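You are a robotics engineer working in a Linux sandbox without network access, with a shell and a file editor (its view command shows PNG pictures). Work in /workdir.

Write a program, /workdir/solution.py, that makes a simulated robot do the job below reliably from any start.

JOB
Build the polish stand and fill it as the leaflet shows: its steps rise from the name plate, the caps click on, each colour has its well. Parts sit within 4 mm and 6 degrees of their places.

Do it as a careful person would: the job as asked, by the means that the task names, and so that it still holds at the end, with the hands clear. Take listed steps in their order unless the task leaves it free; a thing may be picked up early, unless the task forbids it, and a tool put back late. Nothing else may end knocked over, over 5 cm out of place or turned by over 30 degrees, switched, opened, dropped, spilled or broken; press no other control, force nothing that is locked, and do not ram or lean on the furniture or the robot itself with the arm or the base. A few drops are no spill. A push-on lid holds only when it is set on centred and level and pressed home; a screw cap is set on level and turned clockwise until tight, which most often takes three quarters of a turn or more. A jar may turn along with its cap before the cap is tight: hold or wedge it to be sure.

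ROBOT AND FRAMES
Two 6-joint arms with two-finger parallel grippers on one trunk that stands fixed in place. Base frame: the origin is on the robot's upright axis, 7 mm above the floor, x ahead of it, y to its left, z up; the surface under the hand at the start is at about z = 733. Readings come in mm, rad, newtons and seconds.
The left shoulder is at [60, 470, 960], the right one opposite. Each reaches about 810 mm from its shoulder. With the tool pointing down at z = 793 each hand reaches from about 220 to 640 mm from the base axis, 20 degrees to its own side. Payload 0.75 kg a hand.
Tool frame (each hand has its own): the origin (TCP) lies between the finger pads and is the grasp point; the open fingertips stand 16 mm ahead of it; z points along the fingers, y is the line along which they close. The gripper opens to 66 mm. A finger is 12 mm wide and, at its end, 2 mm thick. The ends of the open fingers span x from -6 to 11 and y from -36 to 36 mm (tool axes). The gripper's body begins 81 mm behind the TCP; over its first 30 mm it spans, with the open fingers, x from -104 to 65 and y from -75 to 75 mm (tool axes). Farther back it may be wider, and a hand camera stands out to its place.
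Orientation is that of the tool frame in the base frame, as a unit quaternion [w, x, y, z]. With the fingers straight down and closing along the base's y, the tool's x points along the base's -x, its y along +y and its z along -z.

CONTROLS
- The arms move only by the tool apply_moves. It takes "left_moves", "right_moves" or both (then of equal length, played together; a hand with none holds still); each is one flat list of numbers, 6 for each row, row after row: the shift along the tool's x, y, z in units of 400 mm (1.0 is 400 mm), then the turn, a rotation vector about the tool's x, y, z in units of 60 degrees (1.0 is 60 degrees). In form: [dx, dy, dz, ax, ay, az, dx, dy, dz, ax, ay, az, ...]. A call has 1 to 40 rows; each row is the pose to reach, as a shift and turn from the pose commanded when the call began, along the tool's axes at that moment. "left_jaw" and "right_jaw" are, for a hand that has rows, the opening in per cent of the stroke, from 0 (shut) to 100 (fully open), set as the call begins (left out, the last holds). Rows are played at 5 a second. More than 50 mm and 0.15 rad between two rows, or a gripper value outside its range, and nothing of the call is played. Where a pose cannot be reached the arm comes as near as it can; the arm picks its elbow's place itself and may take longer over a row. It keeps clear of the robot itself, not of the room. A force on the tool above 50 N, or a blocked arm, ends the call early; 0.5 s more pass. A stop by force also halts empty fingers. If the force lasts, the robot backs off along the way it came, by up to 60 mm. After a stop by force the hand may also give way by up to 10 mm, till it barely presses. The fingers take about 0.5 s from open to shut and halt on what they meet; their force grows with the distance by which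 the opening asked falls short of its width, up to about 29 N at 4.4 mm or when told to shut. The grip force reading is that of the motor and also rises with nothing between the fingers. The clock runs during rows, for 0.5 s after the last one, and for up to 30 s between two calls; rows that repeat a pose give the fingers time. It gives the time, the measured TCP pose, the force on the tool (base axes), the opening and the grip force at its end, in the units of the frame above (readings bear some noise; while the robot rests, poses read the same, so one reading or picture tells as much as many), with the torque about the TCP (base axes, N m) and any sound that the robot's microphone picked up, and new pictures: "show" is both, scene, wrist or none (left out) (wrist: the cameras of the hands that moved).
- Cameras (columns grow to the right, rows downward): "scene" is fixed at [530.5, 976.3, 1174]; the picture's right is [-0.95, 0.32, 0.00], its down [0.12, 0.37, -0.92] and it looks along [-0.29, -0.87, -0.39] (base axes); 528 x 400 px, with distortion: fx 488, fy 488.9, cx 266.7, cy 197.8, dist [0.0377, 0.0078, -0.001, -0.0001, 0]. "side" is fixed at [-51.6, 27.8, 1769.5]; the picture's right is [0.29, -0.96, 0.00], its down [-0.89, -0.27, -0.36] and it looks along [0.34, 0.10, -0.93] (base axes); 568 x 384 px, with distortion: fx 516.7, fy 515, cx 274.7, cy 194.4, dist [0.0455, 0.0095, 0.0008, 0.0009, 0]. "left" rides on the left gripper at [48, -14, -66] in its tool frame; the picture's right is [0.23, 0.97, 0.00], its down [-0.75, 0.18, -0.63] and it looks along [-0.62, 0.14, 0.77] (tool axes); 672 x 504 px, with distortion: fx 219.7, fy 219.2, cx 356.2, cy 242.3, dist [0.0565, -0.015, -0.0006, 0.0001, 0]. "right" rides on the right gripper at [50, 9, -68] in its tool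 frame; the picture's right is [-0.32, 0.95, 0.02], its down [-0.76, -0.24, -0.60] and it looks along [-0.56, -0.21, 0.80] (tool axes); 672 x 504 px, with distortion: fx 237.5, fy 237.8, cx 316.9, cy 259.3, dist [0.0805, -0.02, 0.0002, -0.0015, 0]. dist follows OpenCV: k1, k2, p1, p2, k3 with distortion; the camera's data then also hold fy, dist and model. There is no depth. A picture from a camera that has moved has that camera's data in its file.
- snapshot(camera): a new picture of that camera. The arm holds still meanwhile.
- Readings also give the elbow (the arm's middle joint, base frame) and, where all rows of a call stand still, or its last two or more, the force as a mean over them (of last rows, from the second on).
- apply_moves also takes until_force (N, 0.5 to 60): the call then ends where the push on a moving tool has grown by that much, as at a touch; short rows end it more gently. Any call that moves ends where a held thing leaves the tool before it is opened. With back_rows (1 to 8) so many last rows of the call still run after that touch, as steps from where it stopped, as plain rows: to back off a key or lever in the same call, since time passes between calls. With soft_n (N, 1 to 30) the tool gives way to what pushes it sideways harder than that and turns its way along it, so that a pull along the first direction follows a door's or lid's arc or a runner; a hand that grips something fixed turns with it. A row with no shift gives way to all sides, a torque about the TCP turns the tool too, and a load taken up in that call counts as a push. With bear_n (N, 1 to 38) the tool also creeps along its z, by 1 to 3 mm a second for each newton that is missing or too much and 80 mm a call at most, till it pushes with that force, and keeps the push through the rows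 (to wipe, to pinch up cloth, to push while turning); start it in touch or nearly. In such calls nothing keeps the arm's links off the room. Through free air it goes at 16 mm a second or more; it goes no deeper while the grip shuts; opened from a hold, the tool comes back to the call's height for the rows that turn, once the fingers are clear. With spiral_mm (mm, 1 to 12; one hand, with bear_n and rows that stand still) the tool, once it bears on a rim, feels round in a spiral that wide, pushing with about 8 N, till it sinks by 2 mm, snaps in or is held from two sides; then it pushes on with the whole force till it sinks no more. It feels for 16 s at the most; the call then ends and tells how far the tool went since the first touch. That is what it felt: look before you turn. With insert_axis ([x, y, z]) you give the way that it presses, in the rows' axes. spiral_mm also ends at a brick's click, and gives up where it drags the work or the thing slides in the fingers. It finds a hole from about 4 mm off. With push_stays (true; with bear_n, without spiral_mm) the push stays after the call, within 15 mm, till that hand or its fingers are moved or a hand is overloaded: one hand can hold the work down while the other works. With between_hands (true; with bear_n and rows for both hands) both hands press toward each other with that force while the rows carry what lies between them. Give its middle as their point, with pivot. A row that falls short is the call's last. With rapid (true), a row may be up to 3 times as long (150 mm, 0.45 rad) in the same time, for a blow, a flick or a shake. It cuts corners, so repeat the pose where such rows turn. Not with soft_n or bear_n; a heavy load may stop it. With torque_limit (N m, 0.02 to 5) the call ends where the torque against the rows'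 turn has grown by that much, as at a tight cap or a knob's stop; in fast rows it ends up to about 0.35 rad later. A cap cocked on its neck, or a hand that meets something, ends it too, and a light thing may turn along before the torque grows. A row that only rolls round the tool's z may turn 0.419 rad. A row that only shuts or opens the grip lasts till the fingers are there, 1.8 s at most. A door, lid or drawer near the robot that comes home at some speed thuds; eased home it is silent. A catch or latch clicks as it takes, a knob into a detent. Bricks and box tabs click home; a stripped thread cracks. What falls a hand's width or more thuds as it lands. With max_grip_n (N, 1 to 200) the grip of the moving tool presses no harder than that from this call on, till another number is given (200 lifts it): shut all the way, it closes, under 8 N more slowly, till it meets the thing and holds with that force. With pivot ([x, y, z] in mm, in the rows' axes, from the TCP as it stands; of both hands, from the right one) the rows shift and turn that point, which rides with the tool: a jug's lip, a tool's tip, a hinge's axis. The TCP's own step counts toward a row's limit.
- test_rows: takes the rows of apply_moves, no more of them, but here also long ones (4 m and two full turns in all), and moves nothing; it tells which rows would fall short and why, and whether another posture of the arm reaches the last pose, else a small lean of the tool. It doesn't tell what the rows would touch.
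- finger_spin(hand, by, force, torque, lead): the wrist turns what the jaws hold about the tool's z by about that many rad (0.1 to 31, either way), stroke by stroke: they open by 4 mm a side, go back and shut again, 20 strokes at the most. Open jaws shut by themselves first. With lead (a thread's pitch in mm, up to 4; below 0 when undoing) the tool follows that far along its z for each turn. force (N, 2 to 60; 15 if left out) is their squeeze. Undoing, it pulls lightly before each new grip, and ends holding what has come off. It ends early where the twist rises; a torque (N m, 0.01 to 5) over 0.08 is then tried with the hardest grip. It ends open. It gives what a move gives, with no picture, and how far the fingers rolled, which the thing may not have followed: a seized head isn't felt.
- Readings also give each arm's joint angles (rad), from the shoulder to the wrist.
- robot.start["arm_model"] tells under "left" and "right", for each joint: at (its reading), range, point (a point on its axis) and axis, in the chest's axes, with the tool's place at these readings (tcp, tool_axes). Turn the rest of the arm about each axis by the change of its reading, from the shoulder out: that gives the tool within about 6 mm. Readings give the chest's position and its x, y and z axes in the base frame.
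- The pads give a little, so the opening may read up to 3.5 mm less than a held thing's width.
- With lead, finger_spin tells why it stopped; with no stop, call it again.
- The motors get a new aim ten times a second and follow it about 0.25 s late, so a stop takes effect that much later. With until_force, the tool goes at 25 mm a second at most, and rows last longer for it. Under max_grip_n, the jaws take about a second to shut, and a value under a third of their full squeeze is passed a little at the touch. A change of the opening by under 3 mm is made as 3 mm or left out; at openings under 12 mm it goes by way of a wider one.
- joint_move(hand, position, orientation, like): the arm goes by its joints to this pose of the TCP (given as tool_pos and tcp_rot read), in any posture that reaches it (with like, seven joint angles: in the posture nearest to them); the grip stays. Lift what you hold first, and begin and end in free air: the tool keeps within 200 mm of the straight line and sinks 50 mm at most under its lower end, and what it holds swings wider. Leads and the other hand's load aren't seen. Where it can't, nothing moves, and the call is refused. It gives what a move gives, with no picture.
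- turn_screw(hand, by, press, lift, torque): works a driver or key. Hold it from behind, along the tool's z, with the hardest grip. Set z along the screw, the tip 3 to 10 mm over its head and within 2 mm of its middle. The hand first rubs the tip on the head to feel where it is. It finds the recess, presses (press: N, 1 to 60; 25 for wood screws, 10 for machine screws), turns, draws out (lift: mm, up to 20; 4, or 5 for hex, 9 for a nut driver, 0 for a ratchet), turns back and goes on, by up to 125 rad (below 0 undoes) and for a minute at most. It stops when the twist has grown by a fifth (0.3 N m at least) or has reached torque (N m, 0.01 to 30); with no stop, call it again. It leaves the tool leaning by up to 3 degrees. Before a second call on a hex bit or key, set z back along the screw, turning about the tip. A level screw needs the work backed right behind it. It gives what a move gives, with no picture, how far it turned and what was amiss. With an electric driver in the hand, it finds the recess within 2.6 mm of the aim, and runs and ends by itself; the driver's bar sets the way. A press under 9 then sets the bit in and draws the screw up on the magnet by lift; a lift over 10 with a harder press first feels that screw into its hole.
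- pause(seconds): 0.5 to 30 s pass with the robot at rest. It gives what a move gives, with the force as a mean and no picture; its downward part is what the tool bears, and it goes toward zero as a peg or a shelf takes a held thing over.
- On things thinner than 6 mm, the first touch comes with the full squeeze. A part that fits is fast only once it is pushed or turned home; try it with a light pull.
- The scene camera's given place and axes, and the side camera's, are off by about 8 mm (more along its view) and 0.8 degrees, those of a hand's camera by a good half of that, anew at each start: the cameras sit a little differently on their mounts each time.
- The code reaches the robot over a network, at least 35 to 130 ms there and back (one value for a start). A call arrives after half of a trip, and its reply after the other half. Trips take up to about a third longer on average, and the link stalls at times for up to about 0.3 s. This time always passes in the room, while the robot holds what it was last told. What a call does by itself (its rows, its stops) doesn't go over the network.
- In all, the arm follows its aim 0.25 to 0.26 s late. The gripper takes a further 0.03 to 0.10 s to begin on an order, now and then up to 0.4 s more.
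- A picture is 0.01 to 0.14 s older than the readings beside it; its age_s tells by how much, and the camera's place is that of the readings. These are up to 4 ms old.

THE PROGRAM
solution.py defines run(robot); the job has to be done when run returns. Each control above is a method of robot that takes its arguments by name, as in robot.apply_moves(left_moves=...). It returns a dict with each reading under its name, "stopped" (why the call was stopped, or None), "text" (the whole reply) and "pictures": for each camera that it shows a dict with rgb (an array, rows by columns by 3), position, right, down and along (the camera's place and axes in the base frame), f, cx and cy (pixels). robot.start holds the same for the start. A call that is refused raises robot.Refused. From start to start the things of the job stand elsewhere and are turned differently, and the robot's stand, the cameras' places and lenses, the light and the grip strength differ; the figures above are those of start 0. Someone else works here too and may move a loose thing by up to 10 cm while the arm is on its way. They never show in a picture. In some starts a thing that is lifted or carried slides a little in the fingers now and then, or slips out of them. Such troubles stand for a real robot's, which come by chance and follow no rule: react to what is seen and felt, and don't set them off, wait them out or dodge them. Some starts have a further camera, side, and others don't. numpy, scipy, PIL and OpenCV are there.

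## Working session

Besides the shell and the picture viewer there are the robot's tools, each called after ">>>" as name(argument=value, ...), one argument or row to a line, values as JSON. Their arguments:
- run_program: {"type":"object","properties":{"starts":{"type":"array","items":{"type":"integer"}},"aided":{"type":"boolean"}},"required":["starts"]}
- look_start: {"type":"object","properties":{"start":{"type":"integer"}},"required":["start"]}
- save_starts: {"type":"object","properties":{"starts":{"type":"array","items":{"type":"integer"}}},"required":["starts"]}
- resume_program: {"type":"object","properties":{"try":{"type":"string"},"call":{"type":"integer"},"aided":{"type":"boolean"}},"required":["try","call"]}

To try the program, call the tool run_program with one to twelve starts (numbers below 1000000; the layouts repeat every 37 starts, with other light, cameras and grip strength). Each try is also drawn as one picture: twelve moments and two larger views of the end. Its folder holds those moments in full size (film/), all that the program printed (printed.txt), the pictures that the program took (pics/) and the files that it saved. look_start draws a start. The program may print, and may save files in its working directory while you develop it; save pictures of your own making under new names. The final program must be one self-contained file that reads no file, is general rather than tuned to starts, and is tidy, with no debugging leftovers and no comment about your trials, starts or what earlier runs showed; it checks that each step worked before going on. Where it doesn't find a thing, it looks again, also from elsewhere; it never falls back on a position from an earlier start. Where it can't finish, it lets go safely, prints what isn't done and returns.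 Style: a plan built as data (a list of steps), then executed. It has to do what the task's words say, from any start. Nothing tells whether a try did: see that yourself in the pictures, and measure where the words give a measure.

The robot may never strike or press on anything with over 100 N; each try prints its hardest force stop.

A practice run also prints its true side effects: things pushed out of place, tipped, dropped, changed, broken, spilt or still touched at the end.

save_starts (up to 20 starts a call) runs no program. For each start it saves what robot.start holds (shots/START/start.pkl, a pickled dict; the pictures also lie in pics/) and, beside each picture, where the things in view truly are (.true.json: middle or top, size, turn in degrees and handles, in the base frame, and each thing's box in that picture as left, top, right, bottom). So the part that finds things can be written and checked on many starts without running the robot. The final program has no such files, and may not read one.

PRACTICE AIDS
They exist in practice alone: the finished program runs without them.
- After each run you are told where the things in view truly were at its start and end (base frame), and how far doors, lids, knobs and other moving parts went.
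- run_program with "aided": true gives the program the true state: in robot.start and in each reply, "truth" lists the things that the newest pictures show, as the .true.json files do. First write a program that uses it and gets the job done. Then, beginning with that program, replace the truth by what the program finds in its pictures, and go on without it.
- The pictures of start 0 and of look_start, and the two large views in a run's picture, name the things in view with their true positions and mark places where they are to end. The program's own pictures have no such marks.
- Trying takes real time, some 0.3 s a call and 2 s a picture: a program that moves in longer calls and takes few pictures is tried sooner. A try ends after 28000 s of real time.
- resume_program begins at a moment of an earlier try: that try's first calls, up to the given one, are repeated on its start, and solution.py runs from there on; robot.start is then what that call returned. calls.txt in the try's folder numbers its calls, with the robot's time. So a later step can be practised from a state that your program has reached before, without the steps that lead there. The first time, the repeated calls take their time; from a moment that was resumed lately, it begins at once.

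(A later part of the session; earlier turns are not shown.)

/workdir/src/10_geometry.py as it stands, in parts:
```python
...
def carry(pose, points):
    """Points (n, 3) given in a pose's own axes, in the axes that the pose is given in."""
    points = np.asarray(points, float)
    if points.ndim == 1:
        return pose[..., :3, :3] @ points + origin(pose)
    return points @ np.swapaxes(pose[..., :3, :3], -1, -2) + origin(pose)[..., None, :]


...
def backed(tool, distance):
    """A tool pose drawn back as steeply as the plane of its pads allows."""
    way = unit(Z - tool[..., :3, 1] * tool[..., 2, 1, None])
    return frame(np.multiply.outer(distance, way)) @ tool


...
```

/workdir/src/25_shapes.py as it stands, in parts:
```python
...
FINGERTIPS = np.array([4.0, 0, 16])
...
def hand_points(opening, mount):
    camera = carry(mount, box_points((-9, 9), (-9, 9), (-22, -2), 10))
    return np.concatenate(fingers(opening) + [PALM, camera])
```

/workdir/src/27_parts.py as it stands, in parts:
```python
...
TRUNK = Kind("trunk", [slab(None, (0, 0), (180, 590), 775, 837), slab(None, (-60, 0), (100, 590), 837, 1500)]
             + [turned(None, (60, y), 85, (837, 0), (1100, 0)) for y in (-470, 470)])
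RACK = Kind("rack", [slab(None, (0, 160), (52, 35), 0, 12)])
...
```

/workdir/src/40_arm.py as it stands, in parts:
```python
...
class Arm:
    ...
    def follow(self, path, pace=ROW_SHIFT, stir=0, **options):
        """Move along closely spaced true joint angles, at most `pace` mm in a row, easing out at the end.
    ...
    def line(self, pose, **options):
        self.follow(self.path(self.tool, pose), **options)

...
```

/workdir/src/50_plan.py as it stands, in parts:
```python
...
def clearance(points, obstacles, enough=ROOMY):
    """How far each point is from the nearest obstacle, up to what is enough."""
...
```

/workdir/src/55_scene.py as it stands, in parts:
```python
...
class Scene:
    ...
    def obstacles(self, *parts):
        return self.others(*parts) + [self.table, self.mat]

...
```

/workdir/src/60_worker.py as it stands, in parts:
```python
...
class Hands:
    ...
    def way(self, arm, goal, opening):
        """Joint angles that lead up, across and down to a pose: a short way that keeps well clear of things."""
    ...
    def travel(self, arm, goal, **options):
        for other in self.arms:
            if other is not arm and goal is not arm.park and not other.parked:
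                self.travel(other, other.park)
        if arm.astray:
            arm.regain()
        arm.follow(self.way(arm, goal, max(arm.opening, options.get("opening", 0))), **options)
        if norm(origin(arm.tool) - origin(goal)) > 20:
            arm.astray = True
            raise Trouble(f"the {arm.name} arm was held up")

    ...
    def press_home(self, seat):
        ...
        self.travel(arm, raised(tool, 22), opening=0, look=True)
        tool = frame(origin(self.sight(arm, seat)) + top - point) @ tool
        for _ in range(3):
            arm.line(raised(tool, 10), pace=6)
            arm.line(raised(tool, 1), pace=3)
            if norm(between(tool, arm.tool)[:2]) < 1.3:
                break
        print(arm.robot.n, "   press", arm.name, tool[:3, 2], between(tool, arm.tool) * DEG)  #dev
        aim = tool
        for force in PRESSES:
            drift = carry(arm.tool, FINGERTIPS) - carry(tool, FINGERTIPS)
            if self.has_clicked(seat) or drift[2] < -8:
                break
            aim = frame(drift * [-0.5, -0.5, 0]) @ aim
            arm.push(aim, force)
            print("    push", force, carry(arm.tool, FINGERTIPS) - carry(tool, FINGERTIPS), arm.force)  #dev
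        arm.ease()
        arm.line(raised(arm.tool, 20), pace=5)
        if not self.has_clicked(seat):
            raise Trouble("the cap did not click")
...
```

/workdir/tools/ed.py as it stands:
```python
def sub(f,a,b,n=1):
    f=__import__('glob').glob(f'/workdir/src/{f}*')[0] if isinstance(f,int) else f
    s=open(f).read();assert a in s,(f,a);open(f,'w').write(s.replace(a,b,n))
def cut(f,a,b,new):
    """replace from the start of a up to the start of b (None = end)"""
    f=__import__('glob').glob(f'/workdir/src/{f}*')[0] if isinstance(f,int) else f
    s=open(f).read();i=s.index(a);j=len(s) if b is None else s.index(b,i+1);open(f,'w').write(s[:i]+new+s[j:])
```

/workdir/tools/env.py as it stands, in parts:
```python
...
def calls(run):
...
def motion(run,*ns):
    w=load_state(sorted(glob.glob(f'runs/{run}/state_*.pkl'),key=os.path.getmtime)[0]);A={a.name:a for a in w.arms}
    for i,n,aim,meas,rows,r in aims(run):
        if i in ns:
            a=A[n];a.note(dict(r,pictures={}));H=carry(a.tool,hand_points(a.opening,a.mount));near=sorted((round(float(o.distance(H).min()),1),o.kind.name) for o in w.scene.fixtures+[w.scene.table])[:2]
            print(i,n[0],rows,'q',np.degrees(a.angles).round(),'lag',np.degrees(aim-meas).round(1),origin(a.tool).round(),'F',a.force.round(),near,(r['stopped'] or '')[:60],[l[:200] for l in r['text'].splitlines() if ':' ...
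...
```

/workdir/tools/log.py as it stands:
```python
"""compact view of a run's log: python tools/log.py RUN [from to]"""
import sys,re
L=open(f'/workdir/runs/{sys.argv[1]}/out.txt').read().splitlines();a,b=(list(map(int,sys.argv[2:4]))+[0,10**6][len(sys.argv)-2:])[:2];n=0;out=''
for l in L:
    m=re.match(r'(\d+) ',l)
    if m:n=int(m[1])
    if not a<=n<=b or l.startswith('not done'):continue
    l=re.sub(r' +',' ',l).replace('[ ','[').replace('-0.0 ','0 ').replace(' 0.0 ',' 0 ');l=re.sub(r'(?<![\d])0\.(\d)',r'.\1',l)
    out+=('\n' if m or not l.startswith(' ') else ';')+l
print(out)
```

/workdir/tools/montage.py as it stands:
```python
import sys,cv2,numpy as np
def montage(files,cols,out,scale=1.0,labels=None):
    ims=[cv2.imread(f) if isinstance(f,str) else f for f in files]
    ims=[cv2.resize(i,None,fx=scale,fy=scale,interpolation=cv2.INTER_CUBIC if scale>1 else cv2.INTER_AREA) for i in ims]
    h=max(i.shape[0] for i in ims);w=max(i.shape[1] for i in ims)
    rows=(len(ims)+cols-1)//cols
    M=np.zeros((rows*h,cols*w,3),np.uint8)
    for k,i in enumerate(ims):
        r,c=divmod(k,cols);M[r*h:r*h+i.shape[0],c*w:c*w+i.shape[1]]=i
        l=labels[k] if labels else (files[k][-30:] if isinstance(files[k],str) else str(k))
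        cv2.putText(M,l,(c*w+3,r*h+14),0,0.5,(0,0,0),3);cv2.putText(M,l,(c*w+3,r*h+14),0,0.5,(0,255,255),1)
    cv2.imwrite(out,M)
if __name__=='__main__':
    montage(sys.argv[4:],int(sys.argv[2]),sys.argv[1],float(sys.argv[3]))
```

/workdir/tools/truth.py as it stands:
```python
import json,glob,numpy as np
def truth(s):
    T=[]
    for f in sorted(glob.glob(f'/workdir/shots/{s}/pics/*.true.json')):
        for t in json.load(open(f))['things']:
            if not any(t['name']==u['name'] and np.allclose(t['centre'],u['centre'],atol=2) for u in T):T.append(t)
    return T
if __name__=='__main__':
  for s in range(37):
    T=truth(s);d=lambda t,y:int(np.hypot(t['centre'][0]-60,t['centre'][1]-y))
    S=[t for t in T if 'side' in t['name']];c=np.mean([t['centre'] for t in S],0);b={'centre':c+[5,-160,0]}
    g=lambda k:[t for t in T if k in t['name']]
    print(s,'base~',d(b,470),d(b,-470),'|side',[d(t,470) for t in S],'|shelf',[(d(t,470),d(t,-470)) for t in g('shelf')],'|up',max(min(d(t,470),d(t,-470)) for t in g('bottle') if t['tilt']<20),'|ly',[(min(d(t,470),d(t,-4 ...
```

View /workdir/view/a.png

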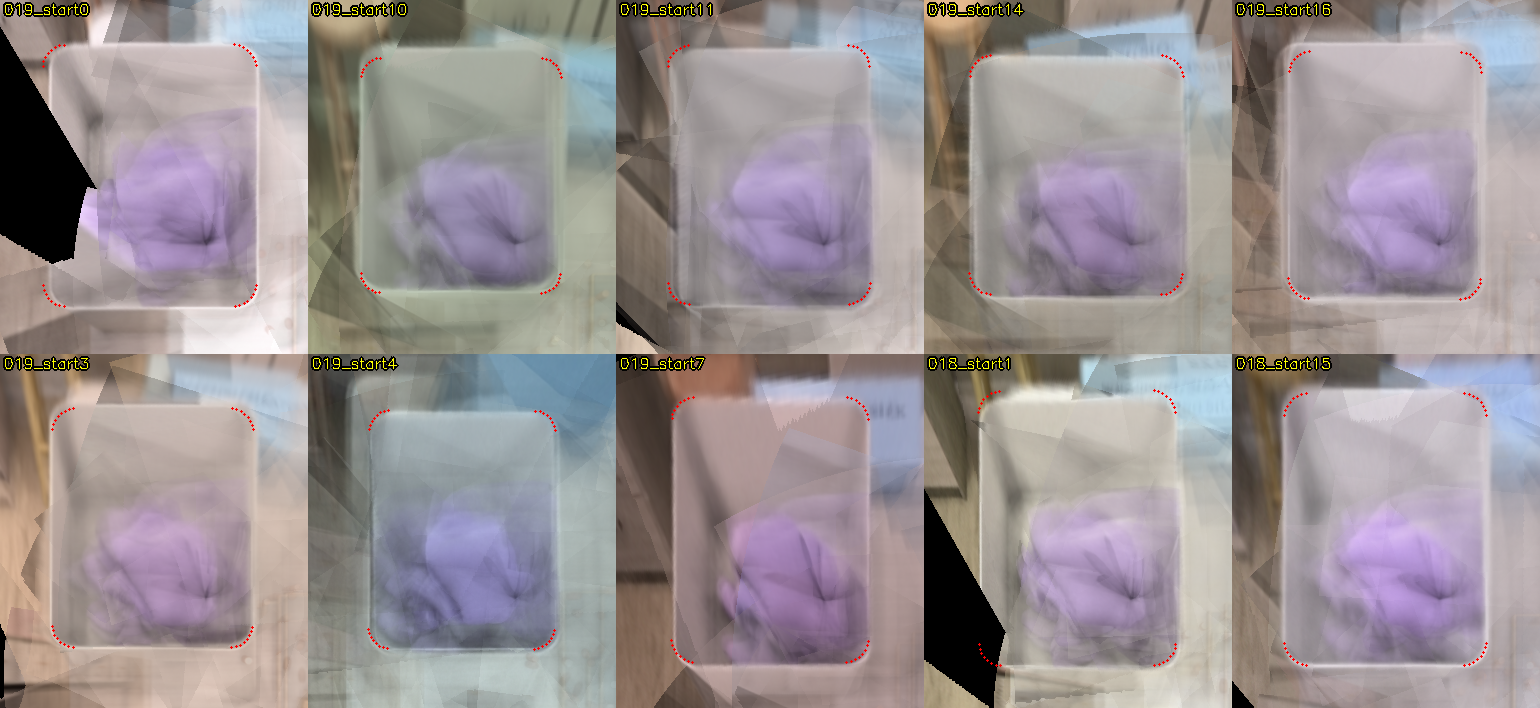

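```bash
cd /workdir && python tools/log.py 019_start3 92 303 | cut -c1-1100
```

```text
93 STEP fit the bottom shelf cpu 19
93 HOP shelf [295.0 36.4 761.3] yaw 1.3 tilt 0 s 1.005 sup .81 n 1378 1.0 l g[0 0 6] w42 t0>0 [377 42 788]; refit shelf [-.6 .2 .2 -.2 .1 .0] .89 202; refit shelf [.1 .4 0 0 .0 -.2] .82 210; closed 41.1 [.6 -2.8 1.1 -.5 -.3 -.1]; load [-.1 0 -.2 0 0 .0] .76 204; stand [0 0 -.4 0 0 .1] .83 9; load [.3 .4 .4 -.1 .1 -.1] .74 202; stand [-.5 0 0 0 .0 .0] .80 8; above [-1.2 1.1 22.8 .2 0 -.1]; in 9.3 [-1.1 1.4 6.9 .1 0 -.1] [-5.3 7.3 .3]; let go [-1.3 .4 -.2 -.2 0 -.1] seen [-1.2 -.1 -.2 -.1 -.2 -.1] .84 405; stand [.0 -4.7 -.2 0 0 .2] .70 16
108 TROUBLE fit the bottom shelf: the shelf does not sit right
108 STEP find the parts cpu 20; stand [.2 3.9 .2 .1 -.1 -.4] .68 484; refit bottle [-.3 .2 .2 0 -.1 -.4] .65 36
114 STOCK 5 [0, 0, 0, 0]
114 STEP fit the bottom shelf cpu 21
114 STEP fit the middle shelf cpu 21
114 HOP shelf [296.8 240.5 761.0] yaw -5.5 tilt .1 s 1.005 sup .79 n 1228 1.1 l g[0 0 6] w42 t0>0 [421 42 816]; refit shelf [.0 .3 .3 -.1 .1 -.1] .91 200; refit shelf [-.3 0 .2 0 .1 .0] .88 209; closed 41.4 [.7 -.7 .1 -.2 0 -.0]; load [.3 .3 .4 .1 .1 .0] .77 194; stand [-.5 0 .1 -.1 .1 .1] .55 16; load [.0 -.2 -.4 0 .0 -.0] .76 193; stand [-.2 -.6 .5 0 0 -.0] .37 52; above [-.9 .5 22.8 .2 .2 -.2]; in 9.3 [-.7 2.1 6.7 .5 .2 .0] [4.7 -3.2 3.1]; let go [-.5 1.5 0 .4 .1 -.0] seen [-.5 1.2 -.6 -.1 -.2 -.0] .77 398; stand [-.4 1.2 -.6 0 -.1 -.1] .75 189
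130 STEP fit the top shelf cpu 22
130 HOP shelf [295.9 -177.1 761.4] yaw 1.6 tilt .8 s 1.005 sup .79 n 1292 1.5 r g[0 0 6] w42 t30>30 [464 44 844]; refit shelf [.1 -.1 .1 .1 -.2 .1] .92 218; refit shelf [-.1 0 -.1 0 -.3 -.0] .90 244; closed 41.1 [.9 2.1 .6 .3 0 -.2]; load [-.2 .1 -.2 .1 0 .0] .89 222; stand [.1 -.9 -.2 0 .1 .2] .65 78; load [-.1 -.1 -.3 .1 .1 -.0] .85 222; stand [.2 -.1 .1 0 0 .0] .72 94; above [-1.5 -.7 22.2 -.2 .1 .2]; in 9.3 [-.4 -3.0 4.7 -.6 .3 .1] [-5.5 -5.0 .8]; let go [-.1 -2.3 .8 -.1 .1 .1] seen [.0 -1.5 .5 .2 -.1 .1] .85 453; stand [.5 -.6 .5 0 -.1 .1] .76 228
146 STEP put on the right cap of the bottom shelf cpu 23
146 HOP cap [472.8 308.7 760.2] yaw 1.2 tilt .5 s 1.005 sup .70 n 116 1.2 l g[0 0 6] w15 t15>15 [379 -37 801]; refit cap [-.2 .2 -.5 -.1 -.1 -.7] .60 30; refit cap [-.1 -.1 -.5 -.1 -.1 -1.4] .49 36; closed 14.4 [.6 -.8 .6 -.3 -.3 .0]; load [-.3 .1 -.6 0 -.4 .0] .65 15; stand [-.8 .7 -.9 -.1 0 -.1] .81 261; refit shelf [0 0 -.1 0 0 -.0] .75 157; load [-.1 -.1 -.2 0 -.1 .0] .70 15; stand [-.2 .2 .3 0 .1 -.0] .77 182; refit shelf [0 0 -.1 0 .0 -.0] .69 115; above [-.2 -1.0 10.5 -.2 -.2 .0]; in 2.1 [-.1 1.6 1.7 .2 .1 .1] [-3.0 7.0 4.1]; let go [-.1 1.6 1.7 .2 .1 .1] seen [.1 .7 2.4 -1.5 1.9 -.1] .49 76; stand [-.2 .5 0 0 .0 -.2] .78 251
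160 STEP click on the right cap of the bottom shelf cpu 24; stand [.0 .6 -.1 .1 0 -.0] .53 113; refit shelf [.1 0 .0 0 0 -.0] .60 17
164 press left [.1 -.1 -1.0] [-.7 .7 -.2 .3 .2 -.0]; push 8 [-.8 .9 -.9] [-5.9 10.5 11.8]; push 13 [-.6 .7 -1.3] [-5.9 7.9 17.7]; push 18 [-1.3 .7 -1.8] [-9.1 13.6 21.4]; push 23 [-1.1 .4 -1.9] [-5.8 8.9 26.1]; HEARD snap; push 27 [-.7 .5 -2.3] [-4.4 6.4 32.0]
171 STEP put on the left cap of the bottom shelf cpu 24
171 HOP cap [438.6 329.7 760.2] yaw -.1 tilt .5 s 1.005 sup .65 n 129 1.0 l g[0 0 6] w15 t0>0 [373 119 800]; refit cap [-.5 0 -.1 0 0 -.5] .51 33; refit cap [0 .2 0 -.1 .1 -.3] .52 39; closed 14.1 [-.7 0 -.3 -.2 .1 -.0]; load [.3 .2 -.3 0 0 -.0] .88 14; stand [.1 -.8 .4 0 .0 -.1] .72 298; refit shelf [0 0 -.1 -.1 0 .1] .74 167; load [0 -.1 .4 0 -.1 .0] .46 14; stand [.0 .3 -.1 0 .0 .1] .73 230; refit shelf [0 -.1 -.1 -.1 0 .0] .72 158; above [1.6 -2.4 11.8 -.5 -.4 .2]; in 2.1 [.3 .4 1.7 -.2 -.2 -.2] [6.0 -5.4 4.7]; let go [.3 .4 1.7 -.2 -.2 -.2] seen [.7 .3 1.9 .3 -1.5 .3] .50 82; stand [.4 .3 .5 0 0 .0] .76 297
184 STEP click on the left cap of the bottom shelf cpu 25; stand [.8 .8 -.2 -.1 0 .6] .53 84; refit shelf [.3 -.4 -.2 0 0 .3] .58 50
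189 press left [.0 0 -1.0] [.2 -1.1 1.9 -.3 -.2 .1]; push 8 [.5 -1.1 -.8] [5.4 -5.9 13.9]; push 13 [.4 -1.0 -.9] [1.9 -3.2 15.8]; push 18 [.3 -.7 -1.0] [8.1 -9.8 21.1]; HEARD snap; push 23 [.4 -.4 -1.9] [6.8 -8.3 23.0]
195 STEP put on the right cap of the middle shelf cpu 25
195 HOP cap [511.5 202.7 760.0] yaw -12.5 tilt .3 s 1.005 sup .68 n 99 1.3 l g[0 0 6] w15 t15>15 [423 -33 829]; refit cap [-.4 .5 0 0 0 .5] .44 30; refit cap [.1 .2 -.2 0 .0 .5] .44 36; closed 14.1 [1.4 -.9 .2 -.3 -.5 -.2]; load [.6 0 .5 0 .1 -.0] .51 13; stand [-1.5 -1.8 -.4 0 .1 -.4] .82 219; refit shelf [.7 .4 0 0 0 -.6] .49 42; load [-3.1 -.1 -.5 0 -2.4 .0] .47 12; stand [0 .4 0 .0 -.1 -.1] .84 153; refit shelf [.0 .4 0 0 0 .0] .43 38; above [-1.7 .2 8.8 .2 .1 -.0]; in 2.1 [-1.6 1.8 1.1 .2 .1 .3] [-4.4 7.8 3.4]; let go [-1.6 1.8 1.1 .2 .1 .3] seen [1.1 -.1 2.0 -.7 1.0 -.1] .46 62; stand [.3 .2 .2 0 .0 .3] .86 223
209 STEP click on the right cap of the middle shelf cpu 26; stand [.4 .4 -.4 0 0 -.1] .83 190; refit shelf [.0 0 -.3 0 .0 .1] .80 78
216 press left [.2 -.3 -.9] [-1.7 .5 .6 .2 .1 .0]; push 8 [-1.5 .3 -.3] [-3.5 4.5 12.9]; push 13 [-1.5 .2 -.6] [-7.4 10.0 16.4]; push 18 [-1.9 -.2 -1.2] [-6.0 6.3 23.0]; push 23 [-1.9 -.5 -1.4] [-8.9 12.2 26.4]; push 27 [-2.0 -.1 -1.5] [-14.6 18.5 29.7]; push 30 [-1.9 -.3 -1.5] [-15.5 19.8 31.8]; HEARD snap; [] 61.075916594150605
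223 TROUBLE click on the right cap of the middle shelf: the left arm stopped in row 4 (left hand): the force on the tool passed its limit at 50 N (the readings are from after the stop); the commanded pose is now the measured one
223 STEP find the parts cpu 26; stand [.8 -.1 .5 0 0 .6] .43 1189; refit bottle [.4 -1.2 0 0 .3 .4] .77 55; refit cap [.3 .7 .1 0 0 .0] .85 22
229 STOCK 4 [0, 0, 0, 0]
229 STEP click on the right cap of the middle shelf cpu 27
229 STEP put on the left cap of the middle shelf cpu 27
229 HOP cap [498.2 408.3 750.2] yaw 27.4 tilt .6 s 1.005 sup .65 n 113 1.0 l g[0 0 6] w15 t1>0 [417 120 829]; refit cap [-.6 .2 0 0 0 -.3] .52 33; refit cap [.0 -.1 .2 -.1 0 -.1] .56 39; closed 14.1 [.3 -.1 -.1 -.2 .1 .1]; load [.1 .3 0 0 -.4 -.0] .91 15; stand [.4 .1 .3 -.1 .1 -.5] .54 301; refit shelf [-.1 -.1 -.2 -.1 0 .0] .73 167; load [-.4 -.1 .1 0 -.1 .0] .62 14; stand [-.4 .2 .2 .1 -.1 -.0] .57 232; refit shelf [0 0 -.1 -.1 0 .0] .68 151; above [-.5 -.4 9.6 .1 .3 .1]; in 2.1 [-.4 .9 2.1 .3 .2 -.3] [.4 .3 5.1]; let go [-.4 .9 2.1 .3 .2 -.3] seen [-.1 .8 1.2 .2 -2.1 .3] .49 80; stand [.1 0 .3 -.1 .1 .2] .59 315
243 STEP click on the left cap of the middle shelf cpu 28; stand [.0 .1 -.4 .1 0 -.1] .82 304; refit shelf [.2 .1 -.2 0 0 -.1] .73 67
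246 press left [.0 0 -1.0] [0 .6 .5 -.1 -.1 .1]; push 8 [-.1 .7 -1.0] [-6.0 5.6 11.3]; HEARD snap; push 13 [-.1 .3 -1.9] [-.2 .1 17.8]
250 STEP put on the right cap of the top shelf cpu 28
250 HOP cap [391.9 425.6 750.8] yaw -4.0 tilt .1 s 1.005 sup .69 n 81 1.4 l g[0 0 6] w15 t30>30 [468 -32 858]; refit cap [-.8 -.3 -.1 0 0 -.1] .48 43; refit cap [.2 0 .1 0 .0 -.2] .53 45; closed 14.1 [2.8 -1.1 -.2 -.5 -.4 .1]; load [-.3 0 -.2 0 -.2 .0] .66 16; stand [-1.7 -2.9 0 0 -.1 -.0] .13 121
257 TROUBLE put on the right cap of the top shelf: the stand is not where it was
257 STEP find the parts cpu 29; load [-.3 0 .2 0 .2 .0] .65 16; let go [-.3 -1.0 .3 -.4 .1 -.0] seen [.1 -.2 -.3 .5 .3 -.2] .49 76; stand [.2 -.8 -.4 -.1 -.3 -.2] .62 1222; refit bottle [-.1 .8 .1 .5 0 .1] .68 59
271 STOCK 6 [0, 0, 0, 0]
271 STEP put on the right cap of the top shelf cpu 30
271 HOP cap [302.0 35.0 760.8] yaw .2 tilt .7 s 1.005 sup .69 n 81 1.1 r g[0 0 6] w15 t15>15 [467 -33 858]; refit cap [-.2 -.9 .2 -.1 0 .1] .70 35; refit cap [.0 .2 .1 -.1 0 .4] .60 38; closed 14.1 [4.0 .3 -1.6 -.2 .1 -.5]; load [-.1 .1 -.2 0 0 .0] .59 13; stand [-.4 -.4 .4 -.1 .3 .4] .65 287; refit shelf [0 -.4 0 0 0 .0] .02 70; load [-.4 .2 .2 0 -.3 .0] .74 12; stand [-.3 .1 .1 0 .0 .0] .66 283; refit shelf [-.2 .2 0 0 0 -.0] .04 63; above [6.6 3.0 21.8 1.0 -.9 -.1]; in 2.1 [11.9 2.2 20.3 1.4 -1.6 -.6] [-2.7 -4.6 13.5]; load [-.2 .1 0 0 -.1 .0] .69 12; stand [.0 -.1 -.1 .1 0 -.2] .67 273; refit shelf [-.3 -.4 -.1 0 0 -.0] .13 64; above [6.5 3.0 21.5 1.0 -.8 -.6]; in 2.1 [11.5 2.8 19.4 1.5 -1.6 -.5] [9.6 8.5 16.1]; load [.5 0 -.8 0 .4 -.0] .80 13; stand [-.3 -.2 .1 -.1 0 .0] .68 279; refit shelf [.5 .1 .1 0 0 .1] .12 64; above [7.2 2.0 20.6 .8 -.8 -.3]; in 2.1 [12.0 1.4 19.7 1.5 -1.6 -.7] [-4.5 -5.9 11.9]; load [.2 -.1 .3 0 .4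 -.0] .73 14; stand [-.1 -.2 -.1 0 0 -.1] .67 277; refit shelf [.7 0 .0 0 0 .1] .06 64; above [7.3 2.3 20.4 1.0 -1.1 -.2]; in 2.1 [12.9 1.3 19.5 1.5 -1.4 -1.0]
303 TROUBLE put on the right cap of the top shelf: the cap does not go in
303 STEP find the parts cpu 31; load [.1 -.1 0 0 .2 -.0] .65 13; let go [3.6 0 1.3 -.2 .5 -.1] seen [6.0 1.6 -.5 -2.3 1.0 -.3] .60 78; stand [.5 1.0 -.7 .3 -.2 -.1] .63 1484; refit cap [.3 .6 .1 0 .0 -.1] .85 13; refit cap [1.4 1.8 .2 0 0 .0] .64 24
```

View /workdir/runs/019_start3/film.png

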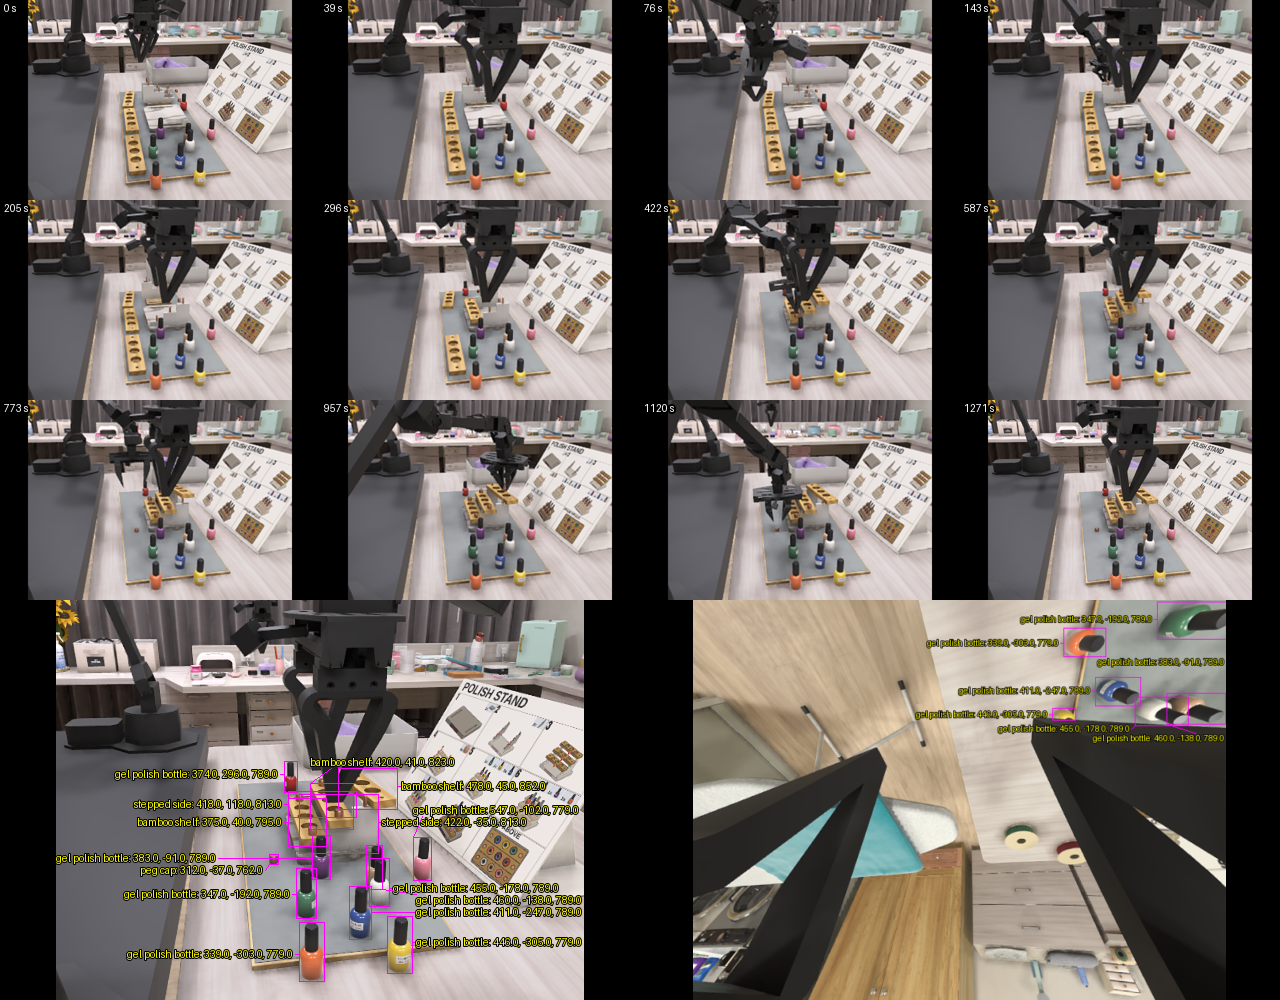

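```bash
cd /workdir && cat >> tools/env.py <<'E'
def moved(run,a=0,b=10**6,limit=3):
    """true moves of things far from the fingers, per call"""
    C=calls(run);last={}
    for i,(f,kw,r) in enumerate(C):
        for t in r.get('truth',[]):
            k=t.get('id',t['name']);p=np.array(t['centre'])
            if k in last and a<=i<=b and norm(p-last[k][1])>limit:print(last[k][0],i,t['name'],last[k][1],'->',p,'tilt',t.get('tilt'))
            last[k]=(i,p)
E
./py - <<'E'
from env import *
C=calls('019_start3');print(C[222][2]['truth'][2])
for i in range(215,232):
    print(i,C[i][0],[(t['centre'],t['yaw'],t['tilt']) for t in C[i][2]['truth'] if 'shelf' in t['name'] and t['centre'][2]>835],C[i][2]['left_tool_pos'])
motion('019_start3',221,222,223,224,225)
print(C[223][2]['text'][-700:])
E
```

```text
{'name': 'bamboo shelf', 'centre': [420.0, 42.0, 823.0], 'size': [182.0, 42.0, 13.0], 'yaw': -88.0, 'tilt': 0, 'foot_top_z': [817.0, 830.0]}
215 apply_moves [([464.0, 43.0, 852.0], -88.0, 0)] [422.6, -35.8, 873.9]
216 apply_moves [([464.0, 43.0, 852.0], -88.0, 0)] [423.1, -36.0, 864.7]
217 apply_moves [([464.0, 43.0, 852.0], -88.0, 0)] [423.4, -36.2, 863.8]
218 apply_moves [([464.0, 43.0, 852.0], -88.0, 0)] [423.4, -36.4, 863.6]
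219 apply_moves [([464.0, 43.0, 852.0], -88.0, 0)] [423.0, -36.8, 863.0]
220 apply_moves [([464.0, 43.0, 852.0], -88.0, 0)] [423.0, -37.1, 862.8]
221 apply_moves [([464.0, 43.0, 852.0], -88.0, 0)] [422.9, -36.8, 862.7]
222 apply_moves [([464.0, 43.0, 852.0], -88.0, 0)] [423.1, -37.0, 862.7]
223 apply_moves [([464.0, 43.0, 852.0], -88.0, 0)] [423.6, -37.2, 863.3]
224 joint_move [([464.0, 44.0, 852.0], -88.0, 0)] [423.6, -37.2, 863.2]
225 apply_moves [([467.0, 46.0, 863.0], -87.0, 8)] [423.1, 41.8, 968.9]
226 apply_moves [([467.0, 46.0, 863.0], -87.0, 8)] [356.3, 4.4, 965.1]
227 apply_moves [([467.0, 46.0, 863.0], -87.0, 8)] [329.1, 465.6, 1062.8]
228 apply_moves [([467.0, 46.0, 863.0], -87.0, 8)] [329.0, 465.6, 1062.7]
229 apply_moves [([467.0, 46.0, 863.0], -87.0, 8)] [329.1, 465.6, 1062.7]
230 apply_moves [([467.0, 46.0, 863.0], -87.0, 8)] [329.0, 465.6, 1062.7]
231 apply_moves [([467.0, 46.0, 863.0], -87.0, 8)] [500.0, 411.7, 802.5]
221 l 4 q [-54.  48.  54.  -2.  58.   6.] lag [ 0.5  3.8  0.7 -0.1  0.9  0.1] [423. -37. 860.] F [-15.  18.  30.] [(71.9, 'base'), (97.0, 'table')]  ["left joints allow a turn about the tool's z of: [2.967, -3.142]"]
222 l 4 q [-54.  48.  54.  -2.  58.   6.] lag [0.5 4.2 0.8 0.  1.  0.2] [423. -37. 860.] F [-16.  20.  32.] [(71.9, 'base'), (97.0, 'table')]  ["left joints allow a turn about the tool's z of: [2.967, -3.142]"]
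223 l 4 q [-54.  48.  54.  -2.  58.   6.] lag [0.6 4.8 0.8 0.1 1.3 0.1] [423. -37. 860.] F [-5.  8. -1.] [(72.5, 'base'), (97.6, 'table')] stopped in row 4 (left hand): the force on the tool passed i ["left joints allow a turn about the tool's z of: [2.793, -3.142]", 'stopped in row 4 (left hand): the force on the tool passed its limit at 50 N (the readings are from after the stop); the commanded pose is now the measured one']
224 l 0 q [-54.  48.  54.  -2.  58.   6.] lag [ 0.  -1.3 -0.5  0.   0.1 -0. ] [423. -37. 860.] F [ 4. -5. -0.] [(72.4, 'base'), (97.5, 'table')]  []
225 l 12 q [-42.  28.  73. -27.  60.  63.] lag [ 0.1 -1.9 -0.4 -0.4  0.1  0.2] [422.  42. 964.] F [ 14. -14.   0.] [(176.1, 'base'), (201.0, 'table')]  ["left joints allow a turn about the tool's z of: [1.92, -4.014]"]
ft_elbow: [216.0, 257.1, 1115.0]
right_tool_pos: [328.0, -467.7, 1062.3]
right_tcp_rot: [-0.002, 0.033, 0.999, 0.009]
right_force: [1.5, 0.0, 1.2]
right_torque: [0.09, 0.18, 0.03]
right_opening: 54.0
right_gripper_force: 0.0
right_joint angles: [-0.003, -0.3, 0.0, 1.878, 0.017, 1.566, 0.061]
right_elbow: [28.0, -470.0, 1264.0]
left joints allow a turn about the tool's z of: [2.793, -3.142]
chest position: [-0.1, 0.2, 960.0]
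chest axes: [[1.0, 0.0, 0.0], [0.0, 1.0, 0.0], [0.0, 0.0, 1.0]]
heard: snap
stops so far: 1, the hardest at 50 N
stopped in row 4 (left hand): the force on the tool passed its limit at 50 N (the readings are from after the stop); the commanded pose is now the measured one
```

```bash
cd /workdir && ./py - <<'E'
from ed import *
sub(60,'''        arm.follow(self.way(arm, goal, max(arm.opening, options.get("opening", 0))), **options)
''','''        opening = max(arm.opening, options.get("opening", 0))
        if clearance(carry(arm.tool, hand_points(opening, arm.mount)), self.scene.obstacles(arm.load)).min() < 8:
            arm.line(backed(arm.tool, 40), pace=8)
        arm.follow(self.way(arm, goal, opening), **options)
''')
sub(60,'''        aim = tool
''','''        aim, touch = tool, carry(arm.tool, FINGERTIPS)
''')
sub(60,"drift = carry(arm.tool, FINGERTIPS) - carry(tool, FINGERTIPS)","drift = carry(arm.tool, FINGERTIPS) - touch")
sub(60,"drift[2] < -8","drift[2] < -9")
sub(27,"(60, y), 85,","(60, y), 120,")
E
python tools/log.py 019_start14 42 60 | cut -c1-300;python tools/log.py 019_start14 240 272 | cut -c1-200; python tools/log.py 019_start16 275 345 | cut -c1-1000; python tools/log.py 019_start7 55 76 | cut -c1-700;  python tools/log.py 019_start7 100 190 | cut -c1-900
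```

```text
44 STEP find the parts cpu 11; stand [.1 0 -.1 -.1 .1 -.1] .90 659
44 STOCK 36 [0, 0, 0, 0]
44 STEP lay the parts out cpu 16; stuck bottle [644.9 -69.9 749.7] yaw -16.8 tilt 92.3 s .997 sup .73 n 425
44 HOP bottle [600.1 -158.9 779.7] yaw 1.1 tilt .2 s .997 sup .76 n 406 1.5 r g[0 0 54] w16 t15>15 [525 -235 747]; refit bottle [.6 -.4 0 .0 0 .1] .96 32; refit bottle [-.2 0 .2 .1 .2 -.8] .95 45; closed 14.5 [.8 1.3 .3 0 .1 -.0]; load [-.2 -.4 -.1 .2 -1.2 .2] .88 21; let go [.0 -1.1 -.2 0 -.1 .1] s
56 STEP read the chart cpu 21; chart 2 .88 [-.2 .9 -.6 -.1 0 .0]
58 STEP fit the right side cpu 21
58 HOP side [524.9 142.6 799.0] yaw 176.9 tilt .3 s .997 sup .74 n 845 3.9 l g[36 0 72] w8 t30>30 [517 -15 761] | r g[8 0 48] w8 t30>30 [513 -71 749]; refit side [.2 0 -.1 .1 -.1 -.1] .83 139; refit side [-.1 -.2 -.3 -.1 0 .0] .82 156; closed 6.5 [-.6 -.5 -.3 -.2 .2 .1]; lift [-.3 1.0 13.6 .1 .3 .1]

243 STEP put on the right cap of the top shelf cpu 31
243 HOP cap [620.2 245.4 750.7] yaw 4.3 tilt .2 s .997 sup .83 n 111 2.2 l g[0 0 6] w15 t45>45 [552 -70 848]; refit cap [-.6 -.2 .2 0 0 -.1] .68 41; refit cap [.0 .1 .2 0 0 .3] .68 40; closed 14.2 [.4
256 STEP click on the right cap of the top shelf cpu 31; stand [.8 -.4 -.7 0 -.5 .4] .85 436; refit shelf [.1 .3 .1 .1 0 -.2] .83 165
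264 press right [.3 .2 -.9] [.1 -.5 1.1 -.1 .1 .3]; push 8 [-.3 -1.3 -1.7] [2.1 1.8 14.8]; push 13 [.0 -.2 -1.6] [-10.2 -8.5 15.6]; push 18 [.4 -.1 -1.7] [1.9 .1 22.0]; HEARD snap; push 23 [.3 -1.4 -2
270 STEP put on the left cap of the top shelf cpu 32
270 TROUBLE put on the left cap of the top shelf: there is no way to get it there
270 STEP find the parts cpu 32; stand [.0 .1 -.7 0 .1 .0] .78 708; refit bottle [-.8 .8 -.1 0 0 .1] .87 27; refit bottle [-.9 .4 -.1 0 .1 -.4] .84 39; refit bottle [-.5 .6 .1 -.2 0 .2] .83 65; refit c

285 HOP cap [341.6 217.5 756.1] yaw 47.3 tilt 86.4 s 1.020 sup .73 n 107 1.6 l g[0 0 6] w15 t26>60 [513 109 856]; refit cap [.4 -.1 .1 0 0 1.0] .38 23; refit cap [-.5 -.6 .1 0 0 1.8] .40 24; closed 14.5 [.9 .1 -.8 .1 -.1 -.0]; load [3.4 0 2.5 0 .9 -.0] .39 9; stand [-1.1 -.5 0 -.1 .2 -.1] .88 232; refit shelf [-.2 .2 .3 0 0 .0] .83 107; load [-1.2 -.1 -.1 0 .2 .0] .44 10; stand [.2 0 0 -.1 -.1 .0] .91 268; refit shelf [-.1 .2 .3 0 0 .0] .82 131; above [1.2 .2 9.7 0 0 .2]; in 2.2 [1.4 -1.2 9.4 -.8 -.4 .0] [-5.3 2.0 9.8]; load [-.3 -.1 .2 0 .1 .0] .33 10; stand [-.2 -.3 -.1 0 0 .0] .90 265; refit shelf [-.1 .2 .3 0 0 .0] .79 129; above [-.1 .2 9.4 .1 .1 -.2]; in 2.2 [.7 -1.1 8.7 -.6 -.1 -.0] [-8.3 2.9 8.5]; load [.2 0 .3 0 .2 -.0] .53 10; stand [.2 0 .1 0 0 -.1] .92 265; refit shelf [-.1 .2 .3 0 0 .0] .82 127; above [.7 1.0 8.9 .1 0 .0]; in 2.2 [1.7 -.6 8.7 -.7 -.3 .2] [-3.2 1.6 8.4]; load [-.3 .1 .3 0 .7 .0] .58 10; stand [.1 -.1 .1 0 0 -.0] .91 263; refit shelf [-.1 .3 .3 0 0 .0] .82 1
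312 TROUBLE put on the left cap of the top shelf: the cap does not go in
312 STEP find the parts cpu 35; load [-3.9 0 -1.9 0 -.4 -.0] .37 8; let go [.6 -1.9 -1.0 -.7 -.2 -.1] seen [-.4 -2.8 -.7 1.0 -.9 -.6] .68 49; stand [.9 .3 .5 .1 -.2 -.1] .82 1514; refit cap [.4 -.1 .3 0 0 .1] .83 26
325 STOCK 5 [0, 0, 0, 0]
325 STEP put on the left cap of the top shelf cpu 36
325 HOP cap [346.1 134.1 758.6] yaw 62.5 tilt 91.0 s 1.020 sup .73 n 107 1.5 l g[0 0 6] w15 t31>60 [514 108 856]; refit cap [-.2 1.0 0 .0 0 -.3] .65 23; refit cap [.0 -.5 -.1 0 0 -.0] .65 25; closed 14.5 [.5 -.7 .1 -.2 -.1 -.3]; load [.2 .1 -.4 0 -.3 .0] .90 8; stand [-.7 .1 -.7 0 .3 .1] .89 227; refit shelf [-.2 .1 .2 0 0 .1] .83 107; load [.2 .1 -.1 0 0 .0] .69 8; stand [.1 -.2 .3 0 -.1 .0] .91 254; refit shelf [-.1 .2 .3 0 0 .1] .83 124; above [-1.4 .7 8.3 .5 .2 -.2]; in 2.2 [-.2 .1 2.5 -.2 0 -.3] [-5.0 .7 5.3]; let go [-.2 .1 2.5 -.2 0 -.3] seen [-.4 .3 1.5 .9 -.1 .1] .60 46; stand [-.1 .2 0 .0 .1 .2] .86 232
339 STEP click on the left cap of the top shelf cpu 36; stand [.8 -.2 0 0 0 -.3] .84 482; refit shelf [-.3 .1 .2 0 0 .3] .88 136
342 press left [.1 -.1 -1.0] [-.5 .8 -.1 .1 .3 -.4]; push 8 [-.1 -.3 -.3] [1.6 -1.4 13.6]; push 13 [-.2 0 -.5] [-1.5 1.6 17.7]; push 18 [-.1 .2 -.7] [-.3 .5 21.8]; HEARD snap; push 23 [-.1 1.1 -2.1] [-5.3 3.6 26.6]

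56 HOP bottle [469.7 -277.0 747.8] yaw -86.3 tilt 73.5 s 1.035 sup .52 n 296 1.6 r g[0 0 52] w16 t44>30 [507 -166 751]; refit bottle [6.1 -1.7 .3 .1 -.1 -6.2] .45 94; refit bottle [1.8 .2 -.9 0 0 -1.5] .48 76; closed 16.1 [2.0 -.8 -1.1 -.1 -.7 .3]; SLID [63.0 39.0 10.0 20.0 80.0]; load [-8.8 -.1 -4.6 0 -8.6 -.0] .80 7; let go [.5 1.4 1.7 .2 -.2 .0] seen [-.2 .7 .3 -.2 0 -.0] .03 54
69 TROUBLE lay the parts out: the bottle did not stay where it was put
69 STEP find the parts cpu 18; stand [.2 .4 -.3 0 -.1 .0] .94 156; refit bottle [.3 .5 -.1 0 .1 .7] .11 218
75 STOCK 4 [0, 0, 0, 0]
75 STEP lay the parts out cpu 18
75 HOP bottle [677.5 90.7 762.4] yaw -3.7 tilt 76.6 s 1.035 sup .77 n 390 8.1 l g[0 0 17] w28 t46>30 [483 403 766]L | l g[0 0 17] w28 t15>15 [480 343 766]L | l g[0 0 51] w16 t45>45 [504 375 751]; refit bottle [0 .4 .2 0 .1 -.4] .74 90; refit bottle [.3 .3 -.1 -.1 -.1 -.1] .71 83; closed 27.5 [-1.6 1.5 -.5 .4 0 -.0]; load [0 .2 -2.5 .1 .8 .7] .75 50; let go [4.8 .2 1.4 0 -.6 .0] seen [4.4 -4.4 .7 1.1 1.1 -1.1] .63 140

100 HOP bottle [484.7 378.2 765.3] yaw -137.9 tilt 92.0 s 1.035 sup .77 n 390 2.0 l g[0 0 50] w16 t32>60 [504 375 751]; refit bottle [-.5 .3 -.2 .1 0 -.2] .60 85; refit bottle [-.2 .1 -.3 .1 0 -.2] .61 100; closed 15.4 [2.3 1.1 -.5 .2 -.4 -.1]; load [.5 1.8 .1 -.2 0 1.4] .77 84; let go [2.8 1.4 -.2 0 -.2 -.0] seen [3.1 -.1 0 -1.2 -.8 -1.8] .81 226
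112 STEP read the chart cpu 23; chart 2 .86 [.1 .3 .4 0 0 -.0]
115 STEP fit the right side cpu 23
115 HOP side [559.6 310.1 806.6] yaw 174.0 tilt .7 s 1.035 sup .66 n 924 2.5 l g[36 0 72] w8 t30>30 [530 43 754]; refit side [1.5 1.2 .1 .6 -.4 -.5] .74 124; refit side [0 -.1 .2 -.1 0 -.0] .81 98; closed 6.8 [.9 -1.1 -.4 -.2 -.2 .2]; lift [1.2 -.1 21.3 0 -.5 -.1] [-3.5 1.8 -4.2]; ['left hand out of reach, approached as far as the arm can: row 4 (row 4: joint 5 at its end (1 is at the shoulder); short by 12.0 mm and .017 rad)'] 280.62086974362484
125 TROUBLE fit the right side: the left arm fell short
125 STEP find the parts cpu 24; load [-.1 .2 -.9 -.1 -.3 .2] .77 48; let go [2.4 -1.6 1.1 -.2 -.5 .1] seen [1.8 -1.5 -.6 .2 -.7 -.1] .70 243; stand [.0 -.4 .3 .1 .1 -.1] .84 332; refit shelf [-.2 -.3 .2 0 .1 -.2] .82 85; refit bottle [.1 .4 .1 .2 .1 -.4] .64 61; refit side [-.6 0 .2 -.4 .2 .2] .69 139
136 STOCK 3 [0, 0, 0, 0]
136 STEP fit the right side cpu 25
136 HOP side [543.2 140.5 821.6] yaw -65.9 tilt 1.0 s 1.035 sup .66 n 924 1.6 l g[8 0 48] w8 t30>30 [530 43 754]; refit side [-1.5 -.2 .2 -.5 .9 -.3] .72 134; refit side [-.2 .1 -.2 0 .0 -.0] .73 146; closed 6.8 [.9 .1 .3 .2 -.2 -.2]; lift [-.5 0 12.2 .1 .3 -.2] [1.5 -.9 -7.1]; load [-.2 -.7 -2.8 .5 .3 .2] .79 112; stand [-.5 .2 .3 -.1 -.1 -.2] .86 101; load [-.2 -.3 0 .2 -.4 .0] .75 112; stand [-.5 -.9 .3 .1 0 .3] .90 65; above [1.0 -1.6 13.4 -.3 0 .1]; in 4.5 [-1.5 1.1 2.3 .3 .2 -.1] [-11.7 14.2 4.7]; let go [-1.0 .8 1.8 .3 0 .1] seen [-.1 1.9 -.8 .2 -.5 .2] .75 359; stand [-1.0 1.3 .2 0 .0 .3] .93 87
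152 STEP fit the left side cpu 25
152 HOP side [554.0 263.5 806.6] yaw 173.8 tilt .4 s 1.035 sup .69 n 862 1.4 l g[36 0 72] w8 t15>15 [545 201 755]; refit side [1.1 .3 0 .3 -.2 -.2] .82 89; refit side [-.1 .2 0 .1 -.1 -.0] .81 97; closed 6.8 [.7 -.3 -.5 .2 -.1 -.1]; lift [.9 -.3 16.6 .1 -.3 .3] [12.0 -6.3 -6.2]; load [5.5 .3 3.9 -.1 4.2 -.1] .61 30; stand [.6 .8 -.3 -.1 0 -.2] .82 67; load [7.4 .5 3.2 -.2 2.9 -.1] .56 39; stand [0 0 -.2 0 .1 .1] .73 66; above [-1.7 1.4 14.4 .3 .2 .1]; in 4.5 [-4.0 -.4 2.8 .1 .6 -.0] [4.7 -3.6 3.8]; let go [-1.3 -.9 2.1 -.1 0 .0] seen [-12.1 .8 3.9 .7 5.0 -.5] .56 236; stand [.2 .4 .1 0 -.1 -.2] .77 79
168 TROUBLE fit the left side: the side does not sit right
168 STEP find the parts cpu 26; stand [-.2 .3 -.4 0 0 -.1] .72 157; refit bottle [-1.2 -.7 -.1 .5 .1 1.3] .76 70; refit side [-1.8 1.3 3.3 .9 1.3 .5] .58 406
171 STOCK 3 [0, 0, 0, 0]
171 STEP fit the left side cpu 26
171 HOP side [538.5 202.4 817.2] yaw -6.0 tilt 6.8 s 1.035 sup .69 n 862 1.1 l g[8 0 48] w8 t8>15 [546 202 754]; refit side [-.4 -.8 .6 -.7 .3 -.1] .83 157; refit side [-.1 -.2 .3 -.1 .2 -.0] .80 179; closed 6.8 [1.1 -.7 1.3 -.2 -.3 -.3]; lift [.2 -.2 14.8 0 .1 -.1] [9.4 -5.0 -6.4]; load [-.1 -.1 -.5 0 .8 .2] .79 96; stand [0 -.5 .3 .1 .1 -.1] .85 47; load [-.9 -.2 -.6 .1 -.6 .1] .85 97; stand [.1 .2 .3 0 0 .0] .83 43; above [1.0 -.6 13.9 0 -.3 -.2]; in 4.5 [-2.6 -.1 2.2 .1 .4 .2] [2.2 -2.3 3.1]; let go [-2.1 -.4 .5 0 .3 .3] seen [-1.4 .2 -.6 0 -.6 .5] .80 383; stand [-1.1 1.4 -.1 0 -.1 .2] .62 85
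187 STEP fit the bottom shelf cpu 27
187 HOP shelf [427.1 354.9 758.2] yaw -6.3 tilt .2 s 1.035 sup .82 n 1220 1.1 l g[0 0 6] w42 t0>0 [491 130 786]; refit shelf [.8 .3 .3 -.1 -.1 -.1] .93 204; refit shelf [-.3 .2 .2 0 -.1 .0] .92 217; closed 42.9 [1.6 -.4 -.7 -.2 -.1 .5]; load [.1 .1 -.1 0 -.1 .2] .82 213; stand [.4 0 -.4 0 .1 .4] .87 12; load [.2 0 .4 0 .1 .1] .85 213; stand [.0 0 0 0 .0 .0] .86 11; above [-.8 1.1 22.9 .1 .4 .1]; in 9.7 [-1.0 .3 7.6 .4 .2 .1] [6.8 -4.6 1.6]; let go [-.2 -1.5 .3 0 0 -.1] seen [-.6 -1.4 -.4 0 -.3 .0] .89 422; stand [-.4 .5 .2 0 0 .2] .74 22
```

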